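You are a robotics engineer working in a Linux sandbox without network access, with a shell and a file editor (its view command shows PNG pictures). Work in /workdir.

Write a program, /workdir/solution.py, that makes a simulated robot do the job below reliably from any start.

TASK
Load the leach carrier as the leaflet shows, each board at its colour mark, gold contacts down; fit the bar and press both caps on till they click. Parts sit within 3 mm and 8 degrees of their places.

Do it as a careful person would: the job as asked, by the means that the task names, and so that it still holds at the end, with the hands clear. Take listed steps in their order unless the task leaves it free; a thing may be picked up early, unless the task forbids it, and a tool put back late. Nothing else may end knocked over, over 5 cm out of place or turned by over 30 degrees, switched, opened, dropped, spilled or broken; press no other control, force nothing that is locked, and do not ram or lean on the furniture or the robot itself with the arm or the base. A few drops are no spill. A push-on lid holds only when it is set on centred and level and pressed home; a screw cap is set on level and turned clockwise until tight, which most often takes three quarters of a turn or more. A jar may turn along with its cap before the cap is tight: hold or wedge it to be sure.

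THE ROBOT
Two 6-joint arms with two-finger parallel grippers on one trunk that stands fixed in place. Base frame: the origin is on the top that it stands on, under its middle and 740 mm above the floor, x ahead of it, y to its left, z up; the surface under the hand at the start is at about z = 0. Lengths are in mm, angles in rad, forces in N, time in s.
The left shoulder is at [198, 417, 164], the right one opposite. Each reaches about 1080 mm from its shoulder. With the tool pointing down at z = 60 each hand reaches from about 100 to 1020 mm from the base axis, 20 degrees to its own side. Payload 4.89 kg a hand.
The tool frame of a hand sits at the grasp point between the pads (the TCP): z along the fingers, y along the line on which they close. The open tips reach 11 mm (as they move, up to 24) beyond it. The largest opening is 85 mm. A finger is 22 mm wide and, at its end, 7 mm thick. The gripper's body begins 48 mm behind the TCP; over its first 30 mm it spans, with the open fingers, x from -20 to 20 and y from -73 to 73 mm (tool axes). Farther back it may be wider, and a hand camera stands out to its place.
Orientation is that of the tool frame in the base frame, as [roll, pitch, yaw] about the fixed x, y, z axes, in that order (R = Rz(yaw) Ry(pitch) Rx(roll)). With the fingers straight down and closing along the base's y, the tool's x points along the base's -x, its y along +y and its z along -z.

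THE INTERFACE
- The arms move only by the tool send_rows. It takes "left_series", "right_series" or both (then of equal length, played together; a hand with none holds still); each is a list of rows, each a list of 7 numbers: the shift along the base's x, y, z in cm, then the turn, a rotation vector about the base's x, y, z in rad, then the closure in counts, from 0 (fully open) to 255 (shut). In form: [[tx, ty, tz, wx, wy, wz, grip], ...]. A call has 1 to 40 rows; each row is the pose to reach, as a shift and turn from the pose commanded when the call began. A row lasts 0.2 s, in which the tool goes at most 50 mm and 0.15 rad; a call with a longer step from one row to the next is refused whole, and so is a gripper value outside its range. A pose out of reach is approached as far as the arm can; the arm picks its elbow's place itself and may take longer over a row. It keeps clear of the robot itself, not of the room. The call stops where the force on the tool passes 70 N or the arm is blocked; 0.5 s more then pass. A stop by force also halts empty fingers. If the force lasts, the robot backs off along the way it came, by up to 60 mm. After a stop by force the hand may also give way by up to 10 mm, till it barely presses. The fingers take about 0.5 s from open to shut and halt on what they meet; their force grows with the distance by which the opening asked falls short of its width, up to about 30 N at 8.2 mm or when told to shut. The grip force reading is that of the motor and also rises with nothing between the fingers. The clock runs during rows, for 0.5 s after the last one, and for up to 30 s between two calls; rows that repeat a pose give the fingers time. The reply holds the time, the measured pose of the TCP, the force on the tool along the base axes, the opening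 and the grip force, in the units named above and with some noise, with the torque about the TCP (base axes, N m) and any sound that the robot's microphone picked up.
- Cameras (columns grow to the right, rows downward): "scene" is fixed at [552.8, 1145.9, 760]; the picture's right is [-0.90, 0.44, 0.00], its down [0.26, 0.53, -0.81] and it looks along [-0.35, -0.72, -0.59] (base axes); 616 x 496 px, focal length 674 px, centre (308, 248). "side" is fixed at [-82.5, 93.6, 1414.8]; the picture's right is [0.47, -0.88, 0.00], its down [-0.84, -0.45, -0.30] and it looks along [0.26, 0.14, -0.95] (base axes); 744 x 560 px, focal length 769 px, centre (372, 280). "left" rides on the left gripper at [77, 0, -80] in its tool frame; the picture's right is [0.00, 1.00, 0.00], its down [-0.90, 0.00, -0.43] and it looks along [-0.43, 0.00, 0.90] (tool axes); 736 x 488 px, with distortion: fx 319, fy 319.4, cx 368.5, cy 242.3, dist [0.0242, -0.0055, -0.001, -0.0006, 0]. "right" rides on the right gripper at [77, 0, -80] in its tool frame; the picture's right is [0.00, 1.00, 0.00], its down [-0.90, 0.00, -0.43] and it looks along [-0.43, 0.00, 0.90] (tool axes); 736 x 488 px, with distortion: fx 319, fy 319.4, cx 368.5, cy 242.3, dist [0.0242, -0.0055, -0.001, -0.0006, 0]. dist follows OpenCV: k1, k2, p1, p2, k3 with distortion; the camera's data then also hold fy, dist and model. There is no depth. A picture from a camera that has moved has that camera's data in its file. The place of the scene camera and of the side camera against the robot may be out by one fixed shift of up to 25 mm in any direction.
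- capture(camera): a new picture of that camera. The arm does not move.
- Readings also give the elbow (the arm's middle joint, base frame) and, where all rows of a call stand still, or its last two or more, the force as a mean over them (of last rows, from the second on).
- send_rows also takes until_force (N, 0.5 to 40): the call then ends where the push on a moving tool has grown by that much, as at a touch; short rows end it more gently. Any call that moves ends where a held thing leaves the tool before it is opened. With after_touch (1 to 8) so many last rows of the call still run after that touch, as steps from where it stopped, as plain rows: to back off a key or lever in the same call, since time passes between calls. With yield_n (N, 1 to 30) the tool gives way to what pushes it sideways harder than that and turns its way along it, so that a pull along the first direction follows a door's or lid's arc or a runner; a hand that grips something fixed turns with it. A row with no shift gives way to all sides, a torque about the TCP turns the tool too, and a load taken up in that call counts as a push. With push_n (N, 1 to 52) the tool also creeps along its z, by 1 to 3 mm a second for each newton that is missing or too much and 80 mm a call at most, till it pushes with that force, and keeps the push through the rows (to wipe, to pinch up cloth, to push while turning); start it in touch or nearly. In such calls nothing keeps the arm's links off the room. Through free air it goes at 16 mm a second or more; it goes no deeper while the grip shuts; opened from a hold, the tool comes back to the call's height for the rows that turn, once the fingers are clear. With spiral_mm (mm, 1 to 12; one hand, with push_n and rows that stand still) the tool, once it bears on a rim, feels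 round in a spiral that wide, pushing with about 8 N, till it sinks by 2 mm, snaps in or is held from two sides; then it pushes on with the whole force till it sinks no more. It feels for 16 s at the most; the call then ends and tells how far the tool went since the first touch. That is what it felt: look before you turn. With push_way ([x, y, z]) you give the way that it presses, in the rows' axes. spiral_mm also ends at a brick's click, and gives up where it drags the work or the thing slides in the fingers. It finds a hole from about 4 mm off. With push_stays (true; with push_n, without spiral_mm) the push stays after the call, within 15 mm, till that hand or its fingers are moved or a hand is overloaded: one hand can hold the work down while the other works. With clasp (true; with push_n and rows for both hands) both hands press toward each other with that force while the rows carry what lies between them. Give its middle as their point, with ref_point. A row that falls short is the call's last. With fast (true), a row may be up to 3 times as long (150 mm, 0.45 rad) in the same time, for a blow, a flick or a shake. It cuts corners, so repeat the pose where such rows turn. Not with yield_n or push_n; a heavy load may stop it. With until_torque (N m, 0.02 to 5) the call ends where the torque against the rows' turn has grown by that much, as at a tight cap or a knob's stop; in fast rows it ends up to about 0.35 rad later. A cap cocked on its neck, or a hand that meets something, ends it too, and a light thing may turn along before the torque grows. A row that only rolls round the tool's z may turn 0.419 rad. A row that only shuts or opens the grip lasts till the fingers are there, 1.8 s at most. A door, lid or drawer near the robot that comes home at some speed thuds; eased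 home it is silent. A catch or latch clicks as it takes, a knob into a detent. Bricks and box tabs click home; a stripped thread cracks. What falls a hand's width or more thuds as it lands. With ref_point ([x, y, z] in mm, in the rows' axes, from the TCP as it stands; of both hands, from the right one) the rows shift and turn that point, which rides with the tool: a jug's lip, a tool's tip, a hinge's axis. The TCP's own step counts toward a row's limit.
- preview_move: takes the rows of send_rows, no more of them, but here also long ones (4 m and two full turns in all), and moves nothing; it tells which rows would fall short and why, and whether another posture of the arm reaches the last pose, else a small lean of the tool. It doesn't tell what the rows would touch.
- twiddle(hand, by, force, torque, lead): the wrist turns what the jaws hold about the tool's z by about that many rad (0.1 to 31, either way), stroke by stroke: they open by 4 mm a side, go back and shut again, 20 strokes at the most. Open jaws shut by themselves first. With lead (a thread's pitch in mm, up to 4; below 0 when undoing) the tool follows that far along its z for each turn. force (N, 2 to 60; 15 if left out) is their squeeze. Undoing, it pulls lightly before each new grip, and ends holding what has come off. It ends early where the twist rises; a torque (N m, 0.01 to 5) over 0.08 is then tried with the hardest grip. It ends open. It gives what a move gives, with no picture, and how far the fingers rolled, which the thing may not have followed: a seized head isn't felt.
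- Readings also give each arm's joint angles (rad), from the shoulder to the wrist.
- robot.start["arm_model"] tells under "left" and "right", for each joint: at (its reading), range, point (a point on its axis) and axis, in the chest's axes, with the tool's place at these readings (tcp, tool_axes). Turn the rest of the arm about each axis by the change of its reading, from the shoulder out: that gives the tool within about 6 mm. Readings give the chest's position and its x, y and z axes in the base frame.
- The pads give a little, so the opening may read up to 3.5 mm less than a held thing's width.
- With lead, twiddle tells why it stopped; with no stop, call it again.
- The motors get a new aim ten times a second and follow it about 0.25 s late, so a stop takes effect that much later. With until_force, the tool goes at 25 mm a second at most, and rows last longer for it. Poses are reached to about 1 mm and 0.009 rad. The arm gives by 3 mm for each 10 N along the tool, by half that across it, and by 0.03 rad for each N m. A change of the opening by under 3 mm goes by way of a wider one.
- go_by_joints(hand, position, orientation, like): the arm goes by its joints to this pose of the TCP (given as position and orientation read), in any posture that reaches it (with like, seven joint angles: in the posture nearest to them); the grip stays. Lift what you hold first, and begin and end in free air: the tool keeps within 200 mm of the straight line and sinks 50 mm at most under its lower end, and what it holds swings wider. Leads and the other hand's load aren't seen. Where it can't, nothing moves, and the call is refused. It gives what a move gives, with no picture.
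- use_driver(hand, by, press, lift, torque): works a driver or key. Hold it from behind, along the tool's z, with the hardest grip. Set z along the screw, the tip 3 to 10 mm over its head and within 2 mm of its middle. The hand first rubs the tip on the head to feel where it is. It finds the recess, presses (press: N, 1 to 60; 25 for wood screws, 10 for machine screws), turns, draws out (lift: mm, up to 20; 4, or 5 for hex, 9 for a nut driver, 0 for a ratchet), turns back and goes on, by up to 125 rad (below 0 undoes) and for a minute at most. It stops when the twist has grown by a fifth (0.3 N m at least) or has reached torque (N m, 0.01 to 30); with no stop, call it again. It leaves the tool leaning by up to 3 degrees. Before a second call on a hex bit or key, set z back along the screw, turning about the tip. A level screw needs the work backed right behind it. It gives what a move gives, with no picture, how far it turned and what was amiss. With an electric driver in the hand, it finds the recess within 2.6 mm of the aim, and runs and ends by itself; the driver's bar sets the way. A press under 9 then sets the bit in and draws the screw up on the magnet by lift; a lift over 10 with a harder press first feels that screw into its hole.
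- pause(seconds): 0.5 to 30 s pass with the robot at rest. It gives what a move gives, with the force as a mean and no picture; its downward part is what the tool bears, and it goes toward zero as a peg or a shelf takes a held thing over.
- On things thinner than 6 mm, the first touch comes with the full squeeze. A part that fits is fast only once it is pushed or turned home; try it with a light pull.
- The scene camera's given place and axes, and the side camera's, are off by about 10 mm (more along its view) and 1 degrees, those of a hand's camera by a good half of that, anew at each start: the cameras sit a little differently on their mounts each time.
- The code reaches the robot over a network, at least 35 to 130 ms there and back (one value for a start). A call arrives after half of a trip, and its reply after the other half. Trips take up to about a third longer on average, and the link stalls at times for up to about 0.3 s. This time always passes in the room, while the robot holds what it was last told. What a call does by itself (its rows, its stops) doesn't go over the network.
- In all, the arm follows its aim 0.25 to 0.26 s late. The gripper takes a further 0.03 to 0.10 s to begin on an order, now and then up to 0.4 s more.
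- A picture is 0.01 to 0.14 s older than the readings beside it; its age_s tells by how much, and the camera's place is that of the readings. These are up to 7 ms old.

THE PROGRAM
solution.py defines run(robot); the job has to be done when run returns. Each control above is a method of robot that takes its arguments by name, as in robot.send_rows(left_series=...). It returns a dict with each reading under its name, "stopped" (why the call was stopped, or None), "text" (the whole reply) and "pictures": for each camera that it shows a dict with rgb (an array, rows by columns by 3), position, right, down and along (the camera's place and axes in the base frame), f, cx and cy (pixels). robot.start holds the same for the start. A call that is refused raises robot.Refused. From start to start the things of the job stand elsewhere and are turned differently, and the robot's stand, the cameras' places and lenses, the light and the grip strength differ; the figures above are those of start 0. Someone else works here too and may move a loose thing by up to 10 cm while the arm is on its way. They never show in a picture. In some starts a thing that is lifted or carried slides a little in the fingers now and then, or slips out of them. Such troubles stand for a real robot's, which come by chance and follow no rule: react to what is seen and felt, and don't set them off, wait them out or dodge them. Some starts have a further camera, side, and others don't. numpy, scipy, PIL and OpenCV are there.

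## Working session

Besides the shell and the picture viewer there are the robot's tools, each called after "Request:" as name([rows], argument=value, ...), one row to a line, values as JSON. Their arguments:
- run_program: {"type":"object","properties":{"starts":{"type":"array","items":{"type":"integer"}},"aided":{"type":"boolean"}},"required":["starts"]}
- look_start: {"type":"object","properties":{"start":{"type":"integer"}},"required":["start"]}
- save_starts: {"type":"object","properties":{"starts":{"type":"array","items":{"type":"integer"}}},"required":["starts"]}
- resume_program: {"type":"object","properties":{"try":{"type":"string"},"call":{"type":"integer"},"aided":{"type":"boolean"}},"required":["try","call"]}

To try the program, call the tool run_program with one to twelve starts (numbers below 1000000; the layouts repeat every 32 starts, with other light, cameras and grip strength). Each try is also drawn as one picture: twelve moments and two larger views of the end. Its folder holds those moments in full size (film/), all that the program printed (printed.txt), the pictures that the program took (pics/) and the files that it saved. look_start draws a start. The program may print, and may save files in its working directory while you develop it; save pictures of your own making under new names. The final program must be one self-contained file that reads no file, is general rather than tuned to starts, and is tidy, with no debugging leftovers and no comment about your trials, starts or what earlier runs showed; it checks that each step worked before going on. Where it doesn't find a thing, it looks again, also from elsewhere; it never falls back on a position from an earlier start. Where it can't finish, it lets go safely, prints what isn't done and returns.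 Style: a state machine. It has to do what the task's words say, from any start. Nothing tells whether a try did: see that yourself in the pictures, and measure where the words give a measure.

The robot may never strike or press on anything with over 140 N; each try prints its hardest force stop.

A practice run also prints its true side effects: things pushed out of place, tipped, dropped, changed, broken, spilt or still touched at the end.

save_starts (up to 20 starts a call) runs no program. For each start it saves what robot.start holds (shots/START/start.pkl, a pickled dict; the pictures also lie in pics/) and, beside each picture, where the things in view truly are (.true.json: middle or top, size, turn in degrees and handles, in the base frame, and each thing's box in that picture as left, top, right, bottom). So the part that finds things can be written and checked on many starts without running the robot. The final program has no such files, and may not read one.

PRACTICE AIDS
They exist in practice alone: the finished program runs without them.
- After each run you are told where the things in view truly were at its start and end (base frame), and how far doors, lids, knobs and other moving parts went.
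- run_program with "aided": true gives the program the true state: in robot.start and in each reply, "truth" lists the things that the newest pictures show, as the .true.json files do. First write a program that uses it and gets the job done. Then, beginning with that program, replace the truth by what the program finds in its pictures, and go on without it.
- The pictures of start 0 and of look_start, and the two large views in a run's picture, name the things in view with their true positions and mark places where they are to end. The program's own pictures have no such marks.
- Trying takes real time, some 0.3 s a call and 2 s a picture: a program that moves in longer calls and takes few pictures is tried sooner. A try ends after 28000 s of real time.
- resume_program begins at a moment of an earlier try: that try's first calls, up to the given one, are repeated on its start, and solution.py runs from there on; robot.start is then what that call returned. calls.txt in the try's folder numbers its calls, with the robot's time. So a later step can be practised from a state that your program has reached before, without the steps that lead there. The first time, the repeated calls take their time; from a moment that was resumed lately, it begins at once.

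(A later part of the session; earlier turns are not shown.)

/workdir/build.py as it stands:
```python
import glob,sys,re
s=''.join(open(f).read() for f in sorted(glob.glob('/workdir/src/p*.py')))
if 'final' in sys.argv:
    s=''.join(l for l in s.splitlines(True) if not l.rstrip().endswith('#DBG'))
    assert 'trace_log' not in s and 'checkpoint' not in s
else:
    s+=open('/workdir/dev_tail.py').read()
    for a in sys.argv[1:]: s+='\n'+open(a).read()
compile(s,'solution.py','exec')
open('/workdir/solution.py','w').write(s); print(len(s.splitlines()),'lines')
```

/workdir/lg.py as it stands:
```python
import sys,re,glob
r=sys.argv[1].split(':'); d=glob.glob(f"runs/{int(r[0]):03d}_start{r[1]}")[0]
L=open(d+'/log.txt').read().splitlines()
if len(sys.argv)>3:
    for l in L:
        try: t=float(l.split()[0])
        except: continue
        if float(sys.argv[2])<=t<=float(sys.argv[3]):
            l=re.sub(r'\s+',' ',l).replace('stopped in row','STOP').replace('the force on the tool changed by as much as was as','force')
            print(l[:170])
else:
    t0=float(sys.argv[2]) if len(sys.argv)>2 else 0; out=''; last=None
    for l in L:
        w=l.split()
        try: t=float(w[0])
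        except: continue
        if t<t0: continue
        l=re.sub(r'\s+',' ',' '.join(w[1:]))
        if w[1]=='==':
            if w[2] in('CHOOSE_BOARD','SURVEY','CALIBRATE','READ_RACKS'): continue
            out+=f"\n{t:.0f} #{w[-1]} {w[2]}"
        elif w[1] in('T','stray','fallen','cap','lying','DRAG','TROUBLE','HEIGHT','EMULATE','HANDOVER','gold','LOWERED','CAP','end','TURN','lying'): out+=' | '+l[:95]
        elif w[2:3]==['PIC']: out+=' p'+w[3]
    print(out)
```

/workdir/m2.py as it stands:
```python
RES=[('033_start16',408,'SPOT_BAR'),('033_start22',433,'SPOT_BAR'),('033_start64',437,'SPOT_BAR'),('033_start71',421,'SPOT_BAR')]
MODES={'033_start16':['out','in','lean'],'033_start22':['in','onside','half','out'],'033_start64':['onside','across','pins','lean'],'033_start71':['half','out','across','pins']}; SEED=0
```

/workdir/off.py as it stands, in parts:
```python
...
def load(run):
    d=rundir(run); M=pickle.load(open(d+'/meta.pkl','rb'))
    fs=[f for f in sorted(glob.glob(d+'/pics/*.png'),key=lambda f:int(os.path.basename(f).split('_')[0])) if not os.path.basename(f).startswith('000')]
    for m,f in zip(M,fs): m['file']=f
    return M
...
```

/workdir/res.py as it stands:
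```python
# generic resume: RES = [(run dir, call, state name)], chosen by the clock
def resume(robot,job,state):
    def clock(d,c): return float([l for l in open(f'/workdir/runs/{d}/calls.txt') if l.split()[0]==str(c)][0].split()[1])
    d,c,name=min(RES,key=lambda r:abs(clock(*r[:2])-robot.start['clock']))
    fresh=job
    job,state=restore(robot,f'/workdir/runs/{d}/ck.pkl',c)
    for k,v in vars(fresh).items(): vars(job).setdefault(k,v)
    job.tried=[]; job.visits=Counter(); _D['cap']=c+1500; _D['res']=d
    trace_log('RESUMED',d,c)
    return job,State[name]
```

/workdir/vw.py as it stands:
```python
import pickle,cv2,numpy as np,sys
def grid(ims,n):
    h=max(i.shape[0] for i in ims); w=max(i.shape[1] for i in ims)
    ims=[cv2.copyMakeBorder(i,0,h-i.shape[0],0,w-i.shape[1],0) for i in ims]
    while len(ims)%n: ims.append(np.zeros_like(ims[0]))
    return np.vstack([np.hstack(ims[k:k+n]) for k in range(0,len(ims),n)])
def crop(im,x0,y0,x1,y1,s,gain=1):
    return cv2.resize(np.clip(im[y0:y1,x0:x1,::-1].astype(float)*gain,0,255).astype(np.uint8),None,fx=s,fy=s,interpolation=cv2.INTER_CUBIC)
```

```bash
cd /workdir
python3 - <<'E'
exec(open('off.py').read())
M=load('40:22')
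print([(q['name'][:5],q['centre'],q['tilt']) for q in M[0]['truth'] if ('board' in q['name'] or 'div' in q['name']) and (q['centre'][2]>23.5 or q['centre'][1]>250)])
E
```

```text
[('blue ', [326.0, 371.0, 23.0], 0), ('red d', [327.0, 61.0, 27.0], 3), ('red d', [367.0, 58.0, 27.0], 3)]
```

Request:
resume_program(try="033_start64", call=437, aided=true)

```text
start 64: the program ran to its end; ended at 1469 s after 377 calls; force stops 0; side effects: none; picture: runs/041_start64/film.png
truly, at the start (base frame, mm): leach carrier middle [199.0, 185.0, 29.0], turned -162.0 degrees; green desktop board middle [285.0, 467.0, 23.0], turned 1.0 degrees; green desktop board middle [286.0, 379.0, 23.0], turned 1.0 degrees; green desktop board middle [311.0, 7.0, 23.0], turned 1.0 degrees; yellow divider middle [285.0, 401.0, 23.0], turned 1.0 degrees; blue laptop board middle [249.0, 445.0, 23.0], turned 1.0 degrees; blue laptop board middle [321.0, 446.0, 23.0], turned 1.0 degrees; blue laptop board middle [275.0, 28.0, 23.0], turned 1.0 degrees; blue laptop board middle [347.0, 30.0, 23.0], turned 1.0 degrees; blue laptop board middle [277.0, -60.0, 23.0], turned 1.0 degrees; blue laptop board middle [349.0, -58.0, 23.0], turned 1.0 degrees; yellow divider middle [312.0, -15.0, 23.0], turned 1.0 degrees; red desktop board middle [285.0, 489.0, 23.0], turned 1.0 degrees; red desktop board middle [285.0, 423.0, 23.0], turned 1.0 degrees; red desktop board middle [312.0, -37.0, 23.0], turned 1.0 degrees; grey clamp bar middle [398.0, 241.0, 24.0], turned -88.0 degrees
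truly, at the end (base frame, mm): leach carrier middle [201.0, 186.0, 29.0], turned -162.0 degrees; green desktop board middle [296.0, 216.0, 23.0], turned -72.0 degrees; green desktop board middle [277.0, 211.0, 23.0], turned 108.0 degrees; green desktop board middle [258.0, 204.0, 23.0], turned -72.0 degrees; yellow divider middle [239.0, 198.0, 23.0], turned 108.0 degrees; blue laptop board middle [210.0, 226.0, 23.0], turned -72.0 degrees; blue laptop board middle [193.0, 145.0, 23.0], turned -72.0 degrees; blue laptop board middle [231.0, 158.0, 23.0], turned -73.0 degrees; blue laptop board middle [212.0, 151.0, 23.0], turned -72.0 degrees; blue laptop board middle [169.0, 220.0, 28.0], turned -73.0 degrees; blue laptop board middle [190.0, 219.0, 23.0], turned -72.0 degrees; yellow divider middle [162.0, 174.0, 23.0], turned -72.0 degrees; red desktop board middle [125.0, 162.0, 23.0], turned -72.0 degrees; red desktop board middle [144.0, 168.0, 23.0], turned 108.0 degrees; red desktop board middle [106.0, 154.0, 23.0], turned -72.0 degrees; grey clamp bar middle [202.0, 186.0, 63.0], turned 18.0 degrees
FIT_BAR: a part slipped out of the fingers
FIT_BAR: no hand reaches a part
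FIT_BAR: a part slipped out of the fingers
FIT_BAR: a part slipped out of the fingers
The carrier is loaded and closed.
calls 814 pics 64 real 1237
```

```bash
cd /workdir; python3 lg.py 41:64 | sed 's/Trouble//; s/Dropped(.*)/drop/' | cut -c1-260
```

```text
0 #437 SPOT_BAR p0 | T [398.0, 241.0, 24.0] -88.0 0 est [398. 242. 24.]
638 #442 PICK_BAR p1
654 #453 FIT_BAR | EMULATE onside | HANDOVER left [330. 20. 135.] [26. 0. 8.] 0.1 p2 | TROUBLE FIT_BAR drop
684 #473 FIND_BAR p3 p4 p5 | fallen bar [188.3 208.7 54. ] [-93. 0.8 17.6] [0.59 0.51 0.23] | T [180.0, 231.0, 55.0] 17.0 95 est [181.1 231.6 52.7]
695 #482 LIFT_BAR p6 | T [180.0, 231.0, 55.0] 17.0 95 est [181.1 231.6 52.7]
722 #490 PASS_BAR | HANDOVER right [370. -60. 135.] [-8. 0. 54.] 0.1 p7
739 #501 FIT_BAR | EMULATE across | HANDOVER left [330. 20. 135.] [26. 0. 8.] 0.1 p8 | TROUBLE FIT_BAR ('no hand reaches a part')
756 #514 SET_DOWN
770 #521 SPOT_BAR p9 p10 p11 p12 p13 p14
792 #541 FIND_BAR p15 p16 p17 | fallen bar [184.3 209.9 54.6] [-94.3 0.5 17.7] [0.57 0.47 0.21] | T [179.0, 233.0, 55.0] 18.0 95 est [177.1 232.7 52.8]
808 #551 LIFT_BAR p18 | T [179.0, 233.0, 55.0] 18.0 95 est [177.1 232.7 52.8]
841 #559 PASS_BAR | HANDOVER left [370. -60. 135.] [-8. 0. 54.] 0.4 p19
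862 #572 FIT_BAR | EMULATE pins | TROUBLE FIT_BAR drop
875 #580 FIND_BAR p20 p21 p22 | fallen bar [204.5 160.8 40.8] [ 8.9 -0.4 6.4] [0.6 0.5 0.25] | T [205.0, 158.0, 66.0] -174.0 7 est [204.7 157.1 64.5]
899 #592 PICK_BAR
942 #600 FIT_BAR | EMULATE lean | HANDOVER right [370. -60. 135.] [26. 0. 8.] 0.1 p23 | TROUBLE FIT_BAR drop
969 #620 FIND_BAR p24 p25 p26 | fallen bar [257.4 24.9 14.2] [-10.8 -0.1 1.8] [0.44 0.36 0.18] p27 p28 p29 | fallen bar [170.5 272.1 13.1] [13.4 -0.4 18.1] [0.32 0.3 0.16] p30 p31 p32 | fallen bar [313.2 26.8 14.3] [-9. -0. 1.3] [0.38 0.34 0.16] p33 p34 p35 | 
1230 #682 SPOT_BAR p43 p44 p45 p46 p47
1248 #697 FIND_BAR p48 p49 p50 | fallen bar [170.7 9.1 27.4] [-108.2 -4.7 -10.2] [0.61 0.57 0.31] p51 p52 p53 | fallen bar [170.8 8.6 28.1] [-112.1 -4.6 -10.2] [0.7 0.68 0.44] | T [176.0, 30.0, 20.0] 170.0 111 est [175.4 30.4 19.1]
1301 #717 LIFT_BAR p54 | T [176.0, 30.0, 20.0] 170.0 111 est [175.4 30.4 19.1]
1332 #726 PASS_BAR | HANDOVER left [330. 20. 135.] [ 8. 0. 54.] 0.1 p55
1353 #738 FIT_BAR p56 | LOWERED 1.2 [-0.78 0.13 6.11] False | LOWERED 2.2 [ 0.72 -1.07 1.71] False p57 | T [201.0, 185.0, 64.0] 18.0 1 est [201.1 185.5 64.7]
1375 #753 CHECK_BAR | HEIGHT True -0.02 -0.2
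1382 #758 PICK_CAP p58 p59 | cap [433.52 486.88 0. ] 1.01
1401 #771 FIT_CAP p60 | LOWERED 1.2 [ 0.87 -0.92 1.61] False | CAP [ 1.27 -0.82 0.11] True
1414 #780 PRESS_CAP | HEIGHT True 3.3 0.4
1421 #784 PICK_CAP p61 p62 | cap [528.68 3.46 0. ] 0.99
1438 #795 FIT_CAP p63 | LOWERED 1.2 [ 0.69 -0.39 1.4 ] False | CAP [0.39 0.01 0.2 ] True
1458 #808 PRESS_CAP | HEIGHT True 3.38 0.9
1465 #812 PICK_CAP
1465 #812 WITHDRAW
```

```bash
cd /workdir; ls; wc -l src/*.py; cat build.py
```

```text
ba.py
build.py
dev_tail.py
devlib.py
e1.py
e10.py
e11.py
e12.py
e2.py
e3.py
e4.py
e5.py
e6.py
e7.py
e8.py
e9.py
exp.py
geo.py
lg.py
m1.py
m2.py
meas.py
meas2.py
meas3.py
meas4.py
mont.py
off.py
pics
r1.py
res.py
runs
shots
show.py
slides.py
slips.py
sm.py
solution.py
src
src_old19
src_old36
start0
summ.py
survey.py
survey2.py
t1.py
t10.py
t11.py
t12.py
t13.py
t14.py
t15.py
t16.sh
t17.py
t18.py
t19.py
t2.py
t20.py
t21.py
t3.py
t4.py
t5.py
t6.py
t7.py
t8.py
t9.py
top.py
truths.json
v
vw.py
x1.npy
   279 src/p1_geometry.py
   359 src/p2_vision.py
   463 src/p3_parts.py
   261 src/p4_hand.py
   160 src/p5_grasps.py
   803 src/p6_job.py
  2325 total
import glob,sys,re
s=''.join(open(f).read() for f in sorted(glob.glob('/workdir/src/p*.py')))
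if 'final' in sys.argv:
    s=''.join(l for l in s.splitlines(True) if not l.rstrip().endswith('#DBG'))
    assert 'trace_log' not in s and 'checkpoint' not in s
else:
    s+=open('/workdir/dev_tail.py').read()
    for a in sys.argv[1:]: s+='\n'+open(a).read()
compile(s,'solution.py','exec')
open('/workdir/solution.py','w').write(s); print(len(s.splitlines()),'lines')
```

```bash
cd /workdir; cat src/p6_job.py
```

```text
# ---------------------------------------------------------------------------------------------
# The state machine

class State(Enum):
    SURVEY = auto()
    CALIBRATE = auto()
    READ_MARKS = auto()
    READ_RACKS = auto()
    CHOOSE_BOARD = auto()
    PICK_BOARD = auto()
    INSERT_BOARD = auto()
    CHECK_BOARD = auto()
    RESEAT_BOARD = auto()
    FIND_STRAY = auto()
    PINCH_STRAY = auto()
    RIGHT_STRAY = auto()
    DRAG_STRAY = auto()
    LIFT_STRAY = auto()
    PASS_STRAY = auto()
    SPOT_BAR = auto()
    FIND_BAR = auto()
    PICK_BAR = auto()
    LIFT_BAR = auto()
    PASS_BAR = auto()
    FIT_BAR = auto()
    CHECK_BAR = auto()
    PICK_CAP = auto()
    FIT_CAP = auto()
    PRESS_CAP = auto()
    SET_DOWN = auto()
    WITHDRAW = auto()
    GIVE_UP = auto()
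    END = auto()


CARRYING = (State.INSERT_BOARD, State.PASS_STRAY, State.PASS_BAR, State.FIT_BAR, State.FIT_CAP)
MOST_VISITS = 12


class Job:
    """What is known of the bench, and one method for each state, which gives the next state.

    Every board is either in a filled berth or among the strays; one in the fingers is a stray too.
    """

    def __init__(self, robot):
        self.hands = [Hand(robot, "left"), Hand(robot, "right")]
        self.hand = self.hands[0]
        self.carrier = new_carrier(np.eye(4))
        self.racks, self.strays = [], []
        self.bare_posts = [-POST_X, POST_X]
        self.visits = Counter()     # states entered since the last part was put in its place
        self.tried = []             # tool poses at which a part has been tried since then
        self.transfer = self.stray = self.post = self.lean = None
        self.held = None        # the pose of the held part in the tool's frame
        self.height = None      # how far the board just let go stands above its seat
        self.evidence = 0.0     # how clearly the marks show that the carrier's x points to its red end
        self.ground = None      # the bench round a stray board, seen from above
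        self.bar = None         # the frame at which the bar was last known to be

    @property
    def trays(self):
        return [self.carrier, *self.racks]

    @property
    def holder(self):
        return next((hand for hand in self.hands if hand.holding), None)

    @property
    def partner(self):
        """The hand that is not at work."""
        return next(hand for hand in self.hands if hand is not self.hand)

    def boards(self, colour):
        return [berth for rack in self.racks for berth in rack.berths if berth.filled and berth.colour == colour]

    def gaps(self, colour):
        return [berth for berth in self.carrier.berths if not berth.filled and berth.colour == colour]

    def undone(self):
        steps = [f"{len(self.gaps(colour))} {colour} board(s)" for colour in LOADING_ORDER if self.gaps(colour)]
        return steps + ["the bar"] * (not self.carrier.bar_fitted) + ["a cap"] * len(self.bare_posts)

    def note_progress(self):
        self.visits.clear()
        self.tried.clear()

    # Choosing hands and poses

    def use(self, hand):
        """Puts this hand to work and the other out of its way."""
        self.hand = hand
        self.partner.park()
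        return hand

    def easiest(self, tools, hands=None, cost=lambda tool: 0.0):
        """The easiest of these tool poses that a hand can reach; that hand is put to work."""
        options = [(hand.effort(tool) + cost(tool) + 1.5 * (hand is not self.hand), hand, tool)
                   for hand in hands or self.hands for tool in tools if hand.strain(tool) < TOO_STRAINED]
        for _, hand, tool in sorted(options, key=lambda option: option[0])[:12]:
            if self.use(hand).route(tool):
                return tool
        raise Trouble("no hand reaches a part")

    def repeats(self, tool):
        """How often the fingers have been tried at about this place and this way round."""
        return sum(distance(apply(tool, FINGERTIPS), apply(other, FINGERTIPS)) < 10 and abs(tool[:3, 1] @ other[:3, 1]) > 0.8
                   for other in self.tried)

    def approach_stray(self, tools, gap):
        """Brings a hand above the best of these tool poses at the stray board, and gives that pose."""
        def cost(tool):
            crowding = 1 - self.clear_share(apply(tool, FINGER_PRINTS))
            return distance(apply(tool, FINGERTIPS), self.stray.centre) / 10 + 20 * crowding + 6 * self.repeats(tool)
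        tool = self.easiest(tools, cost=cost)
        self.tried.append(tool)
        self.hand.travel(raised(tool, HOVER), gap)
        return tool

    def plan(self, source, targets, grasps):
        """The easiest transfer that a hand can really make; that hand is put to work."""
        rankings = [rank_transfers(hand, source, targets, grasps) for hand in self.hands]
        for ranking in sorted(filter(None, rankings), key=lambda r: r[0][0] + 1.5 * (r[0][1].hand is not self.hand)):
            hand, verdicts = self.use(ranking[0][1].hand), {}
            for cost, transfer in ranking:
                for place in (transfer.source, transfer.target):
                    key = place, transfer.grasp.tobytes()
                    if key not in verdicts and len(verdicts) < 30:
                        verdicts[key] = bool(hand.route(raised(place.frame @ transfer.grasp, -2.0)))
                    if not verdicts.get(key):
                        break
                else:
                    trace_log("PLAN", transfer.hand.name, transfer.source.colour, np.round(transfer.source.frame[:2, 3]), "->", transfer.target.x, transfer.target.y, "cost", round(cost, 1), "grasp", np.round(transfer.grasp[:3, 3]), np.round(transfer.grasp[0, 2], 2))  #DBG
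                    return transfer
        raise Trouble(f"no hand can bring a {source.colour} board to the carrier")

    # Looking about

    def views(self, poses, hands=None, most=4):
        """Pictures from the easiest of these tool poses, by the hand at work first."""
        for hand in hands or sorted(self.hands, key=lambda h: h is not self.hand):
            costs = [hand.effort(tool) + 0.15 * k for k, tool in enumerate(poses)]
            for k in np.argsort(costs)[:most]:
                if costs[k] < TOO_STRAINED and self.use(hand).try_travel(poses[k], FULL_GAP):
                    yield hand.look()

    def overviews(self):
        """Pictures of the whole bench, each from another place."""
        yield from self.views([PARK["left"]], self.hands[:1])
        for spot, yaw in (((330, 300, 0), -1.0), ((330, -60, 0), 0.8), ((300, 120, 0), 0.0)):
            yield from itertools.islice(self.views([viewpoint(spot, yaw + turn, 520, 0.2) for turn in (0, 0.5, -0.5)]), 1)

    def views_over(self, point, height, yaw=0.0):
        """Pictures from straight above a point, facing along yaw or against it if that is easy."""
        turns = np.radians([0, 180, 25, -25, 155, -155, 55, -55, 125, -125, 90, -90])
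        return self.views([viewpoint(point, yaw + turn, height, 0.1) for turn in turns], most=3)

    def views_around(self, point, yaw):
        """One picture from above a point and one from either side of the line that runs along yaw."""
        views = list(itertools.islice(self.views_over(point, 230, yaw), 1))
        for side in (1, -1):
            poses = [viewpoint(point, yaw + side * np.pi / 2 + turn, 215, 0.42) for turn in (0, 0.4, -0.4, 0.8, -0.8)]
            views += itertools.islice(self.views(poses), 1)
        return views

    def search(self, last, places, locate):
        """The frame of a part that was last at this frame, looked for at these places and then round the
        first of them; or None. locate gives it, or None, from the views of one place."""
        yaw, searched = np.arctan2(last[1, 0], last[0, 0]), []
        places = [*places, *places[0] + 130.0 * circle(5)]
        while places:
            place = np.array([*places.pop(0)[:2], TRAY_TOP])
            if all(distance(place, other) > 50 for other in searched):
                searched.append(place)
                views = self.views_around(place, yaw)
                frame = locate(views, place) if views else None
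                if frame is None:
                    continue
                if any(distance(frame[:3, 3], other) <= 50 for other in searched):
                    self.ground = TopView(views[0], 0.0, around(place, 220), 3.0)
                    return frame
                places.insert(0, frame[:3, 3])
                yaw = np.arctan2(frame[1, 0], frame[0, 0])
        self.relocate(self.carrier)
        return None

    def relocate(self, tray):
        """Looks for a tray round its last place, and tells whether it was found."""
        others = [other for other in self.trays if other is not tray]
        for view in self.views_over(tray.centre, 290 if tray.is_carrier else 230, heading(tray.frame) + np.pi / 2):
            if tray.is_carrier:
                rough = spot_carrier(view, tray, tray.centre, 120)
                frame = None if rough is None else fit_carrier(view, tray, rough, 8.0)
            else:
                frame = spot_boards(view, tray, tray.centre, 120, others)
            if frame is not None:
                tray.frame = frame
                return True
        return False

    def sight_carrier(self, view):
        """Brings the carrier's frame up to date, looking again from above if this view is not enough for that.
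        Tells whether the hand at work can go on from this view."""
        hand, before = self.hand, self.carrier.frame
        frame = fit_carrier(view, self.carrier, before)
        if frame is not None:
            self.carrier.frame = frame
            return True
        if not self.relocate(self.carrier):
            raise Trouble("the carrier is lost from sight")
        ends = [(-POST_X, 0.0, 0.0), (POST_X, 0.0, 0.0)]
        return np.abs(apply(before, ends) - apply(self.carrier.frame, ends)).max() < 3.0 and self.use(hand).try_travel(view.tool)

    # States: finding the carrier and the boards

    def survey(self):
        for view in self.overviews():
            frame = spot_carrier(view, self.carrier, BENCH_MIDDLE, 230)
            if frame is not None:
                self.carrier.frame = frame
                return State.CALIBRATE
        raise Trouble("the carrier is nowhere to be seen")

    def calibrate(self):
        carrier, self.evidence = self.carrier, 0.0
        for hand in sorted(self.hands, key=lambda h: h is not self.hand):
            views = []
            for quarter, (aside, height, lean) in enumerate(2 * [(100, 300, 0.15), (0, 175, 0.6)]):
                yaw = heading(carrier.frame) + quarter * np.pi / 2
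                poses = [viewpoint(apply(carrier.frame @ pose(yaw=quarter * np.pi / 2), (0, share * aside, TRAY_TOP)),
                                   yaw + turn, height + more, lean + leaning)
                         for share in (1, 0)
                         for more, leaning in ((0, 0), (20, 0.25), (50, -0.3)) for turn in (0, 0.3, -0.3)]
                views += itertools.islice(self.views(poses, [hand]), 1)
            result = calibrate_camera(views, carrier)
            if result is None:
                raise Trouble(f"the {hand.name} camera could not be calibrated")
            hand.mount, carrier.frame = result
            hand.gains = hand.gains * white_balance(views, carrier)
            self.evidence += sum(mark_evidence(view, carrier) for view in views)
        return State.READ_MARKS

    def read_marks(self):
        """Tells the carrier's red end from its green one, by the marks on one of its long sides."""
        carrier = self.carrier
        for side in (1, -1):
            poses = [viewpoint(apply(carrier.frame, (0.0, side * TRAY_HALF_WIDTH, 9.0)),
                               heading(carrier.frame) - side * np.pi / 2 + turn, height, lean)
                     for turn in (0, 0.5, -0.5, 0.9, -0.9, 1.2, -1.2) for height, lean in ((200, 0.6), (260, 0.75))]
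            views = self.views(poses, most=3)
            while abs(self.evidence) < 0.5 and (view := next(views, None)):
                if self.sight_carrier(view):
                    self.evidence += mark_evidence(view, carrier)
        trace_log("marks", self.evidence)  #DBG
        if abs(self.evidence) < 0.5:
            raise Trouble("the carrier's colour marks cannot be read")
        if self.evidence < 0:
            carrier.frame = carrier.frame @ HALF_TURN
        return State.READ_RACKS

    def read_racks(self):
        self.racks = []
        for overview in self.overviews():
            for middle in spot_racks(overview, self.carrier):
                if not any(rack.covers(middle, 20.0) for rack in self.racks):
                    self.add_rack(middle)
            if all(len(self.boards(colour)) >= len(self.gaps(colour)) for colour in LOADING_ORDER):
                return State.CHOOSE_BOARD
        raise Trouble("not all boards were found")

    def add_rack(self, middle):
        rack = next(filter(None, (identify_rack(view, middle) for view in self.views_over(middle, 190))), None)
        if rack is None:
            return
        poses = [viewpoint(rack.centre + (0, 0, BOARD_TOP), heading(rack.frame) + turn, 200, lean)
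                 for lean in (0.55, 0.7) for turn in (0, np.pi, 0.4, -0.4, np.pi + 0.4, np.pi - 0.4)]
        for view in self.views(poses):
            berths = read_rack(view, rack)
            if berths:
                rack.berths = berths
                trace_log("RACK", np.round(rack.centre, 1), round(np.degrees(heading(rack.frame)), 1), [(b.colour[0], b.chips, b.filled) for b in rack.berths])  #DBG
                self.racks.append(rack)
                return

    # States: loading the boards

    def choose_board(self):
        colour = next((colour for colour in LOADING_ORDER if self.gaps(colour)), None)
        if colour is None:
            return State.SPOT_BAR
        self.stray = next((stray for stray in self.strays if stray.colour == colour), None)
        if self.stray:
            return State.FIND_STRAY
        # The board that is farthest from the right arm has the fewest berths to choose from.
        source = max(self.boards(colour), key=lambda berth: distance(berth.frame[:3, 3], ARM_BASE["right"]))
        self.transfer = self.plan(source, self.gaps(colour), board_grasps(source.length))
        return State.PICK_BOARD

    def vacate(self, berth):
        """Counts a berth's board among the strays from now on."""
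        berth.filled = False
        self.strays.append(Stray(berth.colour, berth.frame))
        return self.strays[-1]

    def fill(self, berth, stray):
        berth.filled = True
        self.strays.remove(stray)

    def take(self, frame, grasp, gap, thickness, top=0.0):
        """Pinches the part that stands at this frame, with its top at this z, and notes how it is held."""
        depth = top - apply(grasp, FINGERTIPS)[2]
        self.hand.pinch(frame @ grasp, gap, -(depth + 5.0) * frame[:3, 2], thickness, (1.5, 0.7, 2.0))
< truncated lines 315-497 >
...ft, 4.0)
        stray.frame = shifted(stray.frame, shift)
        hand.rise()
        return State.FIND_STRAY

    def lift_stray(self):
        """Takes a board that lies flat by its long edges."""
        stray = self.stray
        lying = lying_frame(stray, self.trays)
        tool, hand = self.approach_stray(self.edge_grasps(lying), EDGE_GAP), self.hand
        if not hand.feel_down(tool[2, 3] + 10.0, 3.0, 4.0):
            hand.settle(raised(tool, 8.0), FINGERTIPS, (1.5, 1.0, 2.0))
            hand.feel_down(tool[2, 3] - 3.0, 2.0, 1.0)
        if hand.tool[2, 3] > tool[2, 3] + 1.5:
            raise Trouble("the fingers met something beside a fallen board")
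        hand.grasp(BOARD_HEIGHT - 1.4, BOARD_HEIGHT + 2.0, BOARD_HEIGHT - 2.7)
        flat = inverse(hand.tool) @ raised(lying, 1.0)
        flat[1, 3] = 0.0
        self.held = flat
        hand.rise()
        view = hand.look()
        side = contacts_side(view, view.tool @ flat, stray.length)
        self.held = flat @ pose(roll=side * np.pi / 2) @ pose(z=BOARD_HEIGHT / 2)
        return State.PASS_STRAY

    def hand_over(self, options, thickness, top=0.0):
        """Passes the held part to the other hand in the easiest way. Each option gives a cost for the
        taking hand, the part's frame and a grasp; the index of the one that was used is given back."""
        giver, grip, retreat = self.use(self.holder), inverse(self.held), pose(z=-HOVER)
        taker, above = self.partner, pose(z=HOVER)
        costs = [cost + giver.effort(frame @ grip) + giver.effort(frame @ grip @ retreat) for cost, frame, _ in options]
        for index in np.argsort(costs)[:12]:
            _, frame, grasp = options[index]
            if giver.try_travel(frame @ grip) and taker.can_pass([frame @ above @ grasp, frame @ grasp], unwind=True):
                break
        else:
            raise Trouble("the hands cannot meet")
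        trace_log("HANDOVER", giver.name, np.round(frame[:3, 3]), np.round(grasp[:3, 3]), round(costs[index], 1))  #DBG
        frame, self.hand = giver.tool @ self.held, taker
        taker.travel(frame @ above @ grasp, LOOKING_GAP)
        taker.look()  #DBG
        try:
            self.take(frame, grasp, thickness[1] + 18.0, thickness, top)
        except Trouble:
            taker.move(frame @ above @ grasp)
            raise
        taker.picked_at = tool_pose(*giver.picked_at[:3, 3], heading(giver.picked_at))
        giver.set_gap(giver.gap + 15.0)
        giver.move(giver.tool @ retreat, slack=2 * HOVER)
        return index

    def pass_stray(self):
        """Passes a board that is held by its edges to the other hand, which takes it by its faces."""
        giver, colour = self.use(self.holder), self.stray.colour
        side = apply(inverse(self.held), FINGERTIPS)[0]
        grasps = [(cost, grasp) for cost, grasp in board_grasps(self.stray.length)
                  if cost < 1 and (side - grasp[0, 3]) * np.sign(side) > HANDS_APART]
        ranked = [entry for frame in handover_frames(giver, self.held)
                  for entry in rank_transfers(self.partner, Stray(colour, frame), self.gaps(colour), grasps)[:2]]
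        index = self.hand_over([(cost, transfer.source.frame, transfer.grasp) for cost, transfer in ranked], FACE_PINCH)
        self.transfer = ranked[index][1]
        return State.INSERT_BOARD

    # States: the bar

    def bar_seats(self, grasp):
        return [self.carrier.frame @ pose(z=POST_SHOULDER, yaw=yaw) @ grasp for yaw in (0.0, np.pi)]

    def spot_bar(self):
        for view in self.overviews():
            frame = spot_bar(view, self.trays)
            if frame is not None:
                self.bar = frame
                return State.PICK_BAR
        self.relocate(self.carrier)
        return State.FIND_BAR

    def find_bar(self):
        """Looks from nearby for a bar that has fallen or been moved."""
        last = self.carrier.frame if self.bar is None else self.bar
        frame = self.search(last, [last[:3, 3], self.carrier.centre], lambda views, place: locate_bar(views, self.trays, place, 110.0))
        if frame is None:
            return State.SPOT_BAR
        self.bar = frame
        on_carrier = inverse(self.carrier.frame) @ frame
        if np.all(np.abs(on_carrier[:3, 3] - (0, 0, POST_SHOULDER)) < (8.0, 6.0, 4.0)) and abs(on_carrier[0, 0]) > 0.999:
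            return State.CHECK_BAR
        return State.PICK_BAR if frame[2, 2] > 0.7 else State.LIFT_BAR

    def draw_bar_back(self):
        """Lifts the bar to where it can turn without sweeping the leaflet."""
        hand = self.hand
        hand.rise(SAFE_HEIGHT + 20)
        if hand.tool[0, 3] > TURNING_X:
            hand.try_travel(shifted(hand.tool, (TURNING_X - hand.tool[0, 3], 0.0, 0.0)))

    def pick_bar(self):
        hands = [hand for hand in self.hands if min(map(hand.strain, self.bar_seats(BAR_GRASP))) < TOO_STRAINED / 2]
        bar = self.easiest([self.bar @ BAR_GRASP, self.bar @ HALF_TURN @ BAR_GRASP], hands) @ inverse(BAR_GRASP)
        self.hand.travel(raised(bar @ pose(-40.0) @ BAR_GRASP, 70.0), FULL_GAP)
        on_bench = bar[2, 3] < 4.0
        exact = measure_bar(self.hand.look(), pose(*bar[:2, 3], 0.0, heading(bar))) if on_bench else None
        if exact is None and on_bench and self.visits[State.FIND_BAR] < 2:
            raise Trouble("the bar is not where it was")
        self.bar = bar if exact is None else exact
        self.take(self.bar, BAR_GRASP, BAR_GAP, HANDLE_PINCH, HANDLE_TOP)
        self.draw_bar_back()
        return State.FIT_BAR

    def lift_bar(self):
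        """Takes a bar that lies on its side by its plate."""
        edge = plate_edge(self.bar)
        options = [(self.bar @ edge @ pose(roll=roll), grasp) for roll in (0.0, 0.2, -0.2) for grasp in PLATE_GRASPS]
        tools = [frame @ grasp for frame, grasp in options]
        tool = self.easiest(tools, cost=lambda tool: 3 * np.hypot(*tool[:2, 2]) + 6 * self.repeats(tool)
                            + 20 * (not fingers_fit(tool, BAR_GAP, self.trays)))
        frame, grasp = next(option for option, other in zip(options, tools) if other is tool)
        self.tried.append(tool)
        self.hand.travel(raised(tool, HOVER), BAR_GAP)
        self.hand.look()  #DBG
        self.take(frame, grasp, BAR_GAP, PLATE_PINCH)
        self.held = self.held @ inverse(edge)
        self.draw_bar_back()
        return State.PASS_BAR

    def pass_bar(self):
        """Passes a bar that is held by its plate to the other hand, which takes it by its handle."""
        giver, taker = self.use(self.holder), self.partner
        along = -8.0 * np.sign(inverse(self.held)[0, 3])
        grasps = [pose(along, yaw=yaw) @ BAR_GRASP for yaw in (0.0, np.pi)]
        self.hand_over([(taker.effort(frame @ grasp), frame, grasp) for frame in handover_frames(giver, self.held)
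                        for grasp in grasps], HANDLE_PINCH, HANDLE_TOP)
        return State.FIT_BAR

    def lower_over_pins(self, seat, slack):
        """Lowers the held part to within slack of its seat, feeling round in ever wider ovals while it
        stays on top of a pin, and in a narrow one if it catches further down."""
        hand, entry = self.hand, PIN_TOP + 10.0 - (seat @ self.held)[2, 3]
        hand.move(raised(seat, entry + 12.0))
        hand.settle(raised(seat, entry), self.held[:3, 3], (0.4, 0.4, 1.5))
        hand.feel_down(seat[2, 3] - 2.0, 5.0, 1.5)
        for length, width in PIN_OVALS:
            trace_log("LOWERED", length, np.round(hand.tool[:3, 3] - seat[:3, 3], 2), hand.heard_snap)  #DBG
            if hand.tool[2, 3] < seat[2, 3] + (slack if length < 2 else ON_PIN):
                return
            hand.circle_round(seat[:3, 3], length, width, 4.0)
            hand.feel_down(seat[2, 3] - 2.0, 3.0, 1.5)
        if hand.tool[2, 3] > seat[2, 3] + ON_PIN:
            raise Trouble("a part does not go over its pin")

    def fit_bar(self):
        hand = self.use(self.holder)
        tool = self.easiest(self.bar_seats(inverse(self.held)), [hand])
        hand.travel(raised(tool @ pose(45.0), 55.0))
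        if not self.sight_carrier(hand.look()):
            return State.FIT_BAR
        seat = turned_like(self.carrier.frame @ pose(z=POST_SHOULDER), tool @ self.held) @ inverse(self.held)
        hand.move(raised(seat, 55.0))
        self.lower_over_pins(seat, 2.5)
        if not carrier_in_place(hand.look(), self.carrier, 7.0) and self.visits[State.FIT_BAR] < 4:
            raise Trouble("the carrier has moved")
        hand.set_gap(BAR_GAP)
        self.bar = hand.tool @ self.held
        return State.CHECK_BAR

    def check_bar(self):
        tool = self.easiest(self.bar_seats(BAR_GRASP), cost=lambda tool: np.linalg.norm(turn_between(self.hand.tool, tool)))
        if distance(self.hand.tool[:3, 3], tool[:3, 3]) > 12:
            self.hand.travel(raised(tool, HOVER))
        height = self.hand.touch(tool, POST_SHOULDER + HANDLE_TOP)
        self.hand.rise(SAFE_HEIGHT + 20)
        if height is None or abs(height) > 2.0:
            raise Trouble("the bar is not on its posts")
        self.carrier.bar_fitted = True
        self.note_progress()
        return State.PICK_CAP

    # States: the caps

    def cap_seat(self, post):
        return apply(self.carrier.frame, (post, 0.0, POST_SHOULDER + BAR_THICKNESS))

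    def cap_seats(self, post, lean):
        return cap_grasps(self.cap_seat(post), lean, heading(self.carrier.frame))

    def pick_cap(self):
        if not self.bare_posts:
            return State.WITHDRAW
        for view in self.overviews():
            places = spot_caps(view, self.trays)[:len(self.bare_posts)]
            if places:
                break
        else:
            raise Trouble("no cap is to be seen")
        place = max(places, key=lambda p: distance(p, ARM_BASE["right"]))
        top = TopView(view, 0.0, CAP_AREA, 3.0)
        crowded = top.valid & ~top.bareness() & ~top.near(place, 20)
        for lean in CAP_LEANS:
            strains = {(hand, post): min(map(hand.strain, self.cap_seats(post, lean))) for hand in self.hands for post in self.bare_posts}
            hands = [hand for hand in self.hands if min(strains[hand, post] for post in self.bare_posts) < TOO_STRAINED / 2]
            try:
                tool = self.easiest(cap_grasps(place, lean), hands,
                                    lambda tool: 20 * top.pick(crowded, apply(tool, GRIPPER_OUTLINE)).mean())
                break
            except Trouble:
                if lean == CAP_LEANS[-1]:
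                    raise
        hand, self.lean = self.hand, lean
        self.post = min(self.bare_posts, key=lambda post: strains[hand, post])
        hand.travel(raised(tool, 70.0), 60.0)
        exact = measure_cap(hand.look(), place)
        if exact is None:
            raise Trouble("a cap is not where it was")
        hand.pinch(shifted(tool, exact - place), CAP_GAP, (0.0, 0.0, -18.0),
                   (2 * CAP_RADIUS - 4, 2 * CAP_RADIUS + 2), (0.6, 1.0, 2.0))
        self.held = pose(*apply(inverse(hand.tool), exact) * (1, 0, 1))
        hand.rise(SAFE_HEIGHT + 20)
        return State.FIT_CAP

    def fit_cap(self):
        hand = self.use(self.holder)
        tool = self.easiest(self.cap_seats(self.post, self.lean), [hand])
        hand.travel(raised(tool, 50.0))
        if not self.sight_carrier(hand.look()):
            return State.FIT_CAP
        seat = shifted(tool, self.cap_seat(self.post) - apply(tool, self.held[:3, 3]))
        hand.heard_snap = False
        self.lower_over_pins(seat, ON_PIN)
        if not hand.heard_snap:
            hand.feel_down(seat[2, 3] - 10.0, 20.0, 1.0)
        trace_log("CAP", np.round(hand.tool[:3, 3] - seat[:3, 3], 2), hand.heard_snap)  #DBG
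        hand.set_gap(CAP_GAP)
        return State.PRESS_CAP

    def press_cap(self):
        """Feels for the cap's top, and presses on it unless the cap has clicked already."""
        hand, seat = self.hand, self.cap_seat(self.post)
        height = hand.touch(shifted(hand.tool, (seat - hand.tool[:3, 3]) * (1, 1, 0)), seat[2] + CAP_HEIGHT)
        if height is not None and height > -2.5 and not hand.heard_snap:
            hand.feel_down(hand.tool[2, 3] - 16.0, 35.0, 1.0)
        hand.rise(SAFE_HEIGHT + 20)
        if height is None or not hand.heard_snap:
            raise Trouble("a cap has not clicked")
        self.bare_posts.remove(self.post)
        self.note_progress()
        return State.PICK_CAP

    # States: ending, and what follows trouble

    def withdraw(self):
        for hand in self.hands:
            hand.park()
        return State.END

    def put_back(self):
        """Sets the held part down where it was picked up, or else straight below the hand."""
        hand = self.use(self.holder)
        hand.try_travel(raised(hand.picked_at, HOVER))
        hand.feel_down(0.0, 3.0, 3.0)
        hand.set_gap(hand.gap + 6.0)
        hand.rise(SAFE_HEIGHT + 20)

    def set_down(self):
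        """Starts afresh with a part that does not go over its pin the way it is held."""
        self.put_back()
        return State.PICK_CAP if self.carrier.bar_fitted else State.SPOT_BAR

    def give_up(self):
        if self.holder:
            self.put_back()
        return State.WITHDRAW

    def recover(self, state, trouble):
        """The state to go on with after trouble in this one."""
        if state in (State.GIVE_UP, State.WITHDRAW):
            return State.END
        loading = not all(berth.filled for berth in self.carrier.berths)
        if isinstance(trouble, Dropped) and loading:
            self.stray.frame = trouble.tool @ self.held
        elif isinstance(trouble, Dropped) and not self.carrier.bar_fitted:
            self.bar = trouble.tool @ self.held
        if self.holder and state in CARRYING:
            return State.SET_DOWN if state in (State.FIT_BAR, State.FIT_CAP) and self.visits[state] % 3 == 0 else state
        if self.holder:
            self.holder.set_gap(self.holder.gap + 4.0)
        if state in (State.SURVEY, State.CALIBRATE, State.READ_MARKS):
            return State.SURVEY
        if state is State.READ_RACKS:
            return State.READ_RACKS
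        return State.CHOOSE_BOARD if loading else State.PICK_CAP if self.carrier.bar_fitted else State.FIND_BAR


def run(robot):
    job, state = Job(robot), State.SURVEY
    job, state = resume(robot, job, state)  #DBG
    while state is not State.END:
        checkpoint(job, state)  #DBG
        job.visits[state] += 1
        if job.visits[state] > MOST_VISITS:
            state = State.GIVE_UP
        try:
            state = getattr(job, state.name.lower())()
        except (Trouble, robot.Refused) as trouble:
            print(f"{state.name}: {trouble}")
            trace_log("TROUBLE", state.name, repr(trouble))  #DBG
            state = job.recover(state, trouble)
    print("Not done: " + ", ".join(job.undone()) if job.undone() else "The carrier is loaded and closed.")
```

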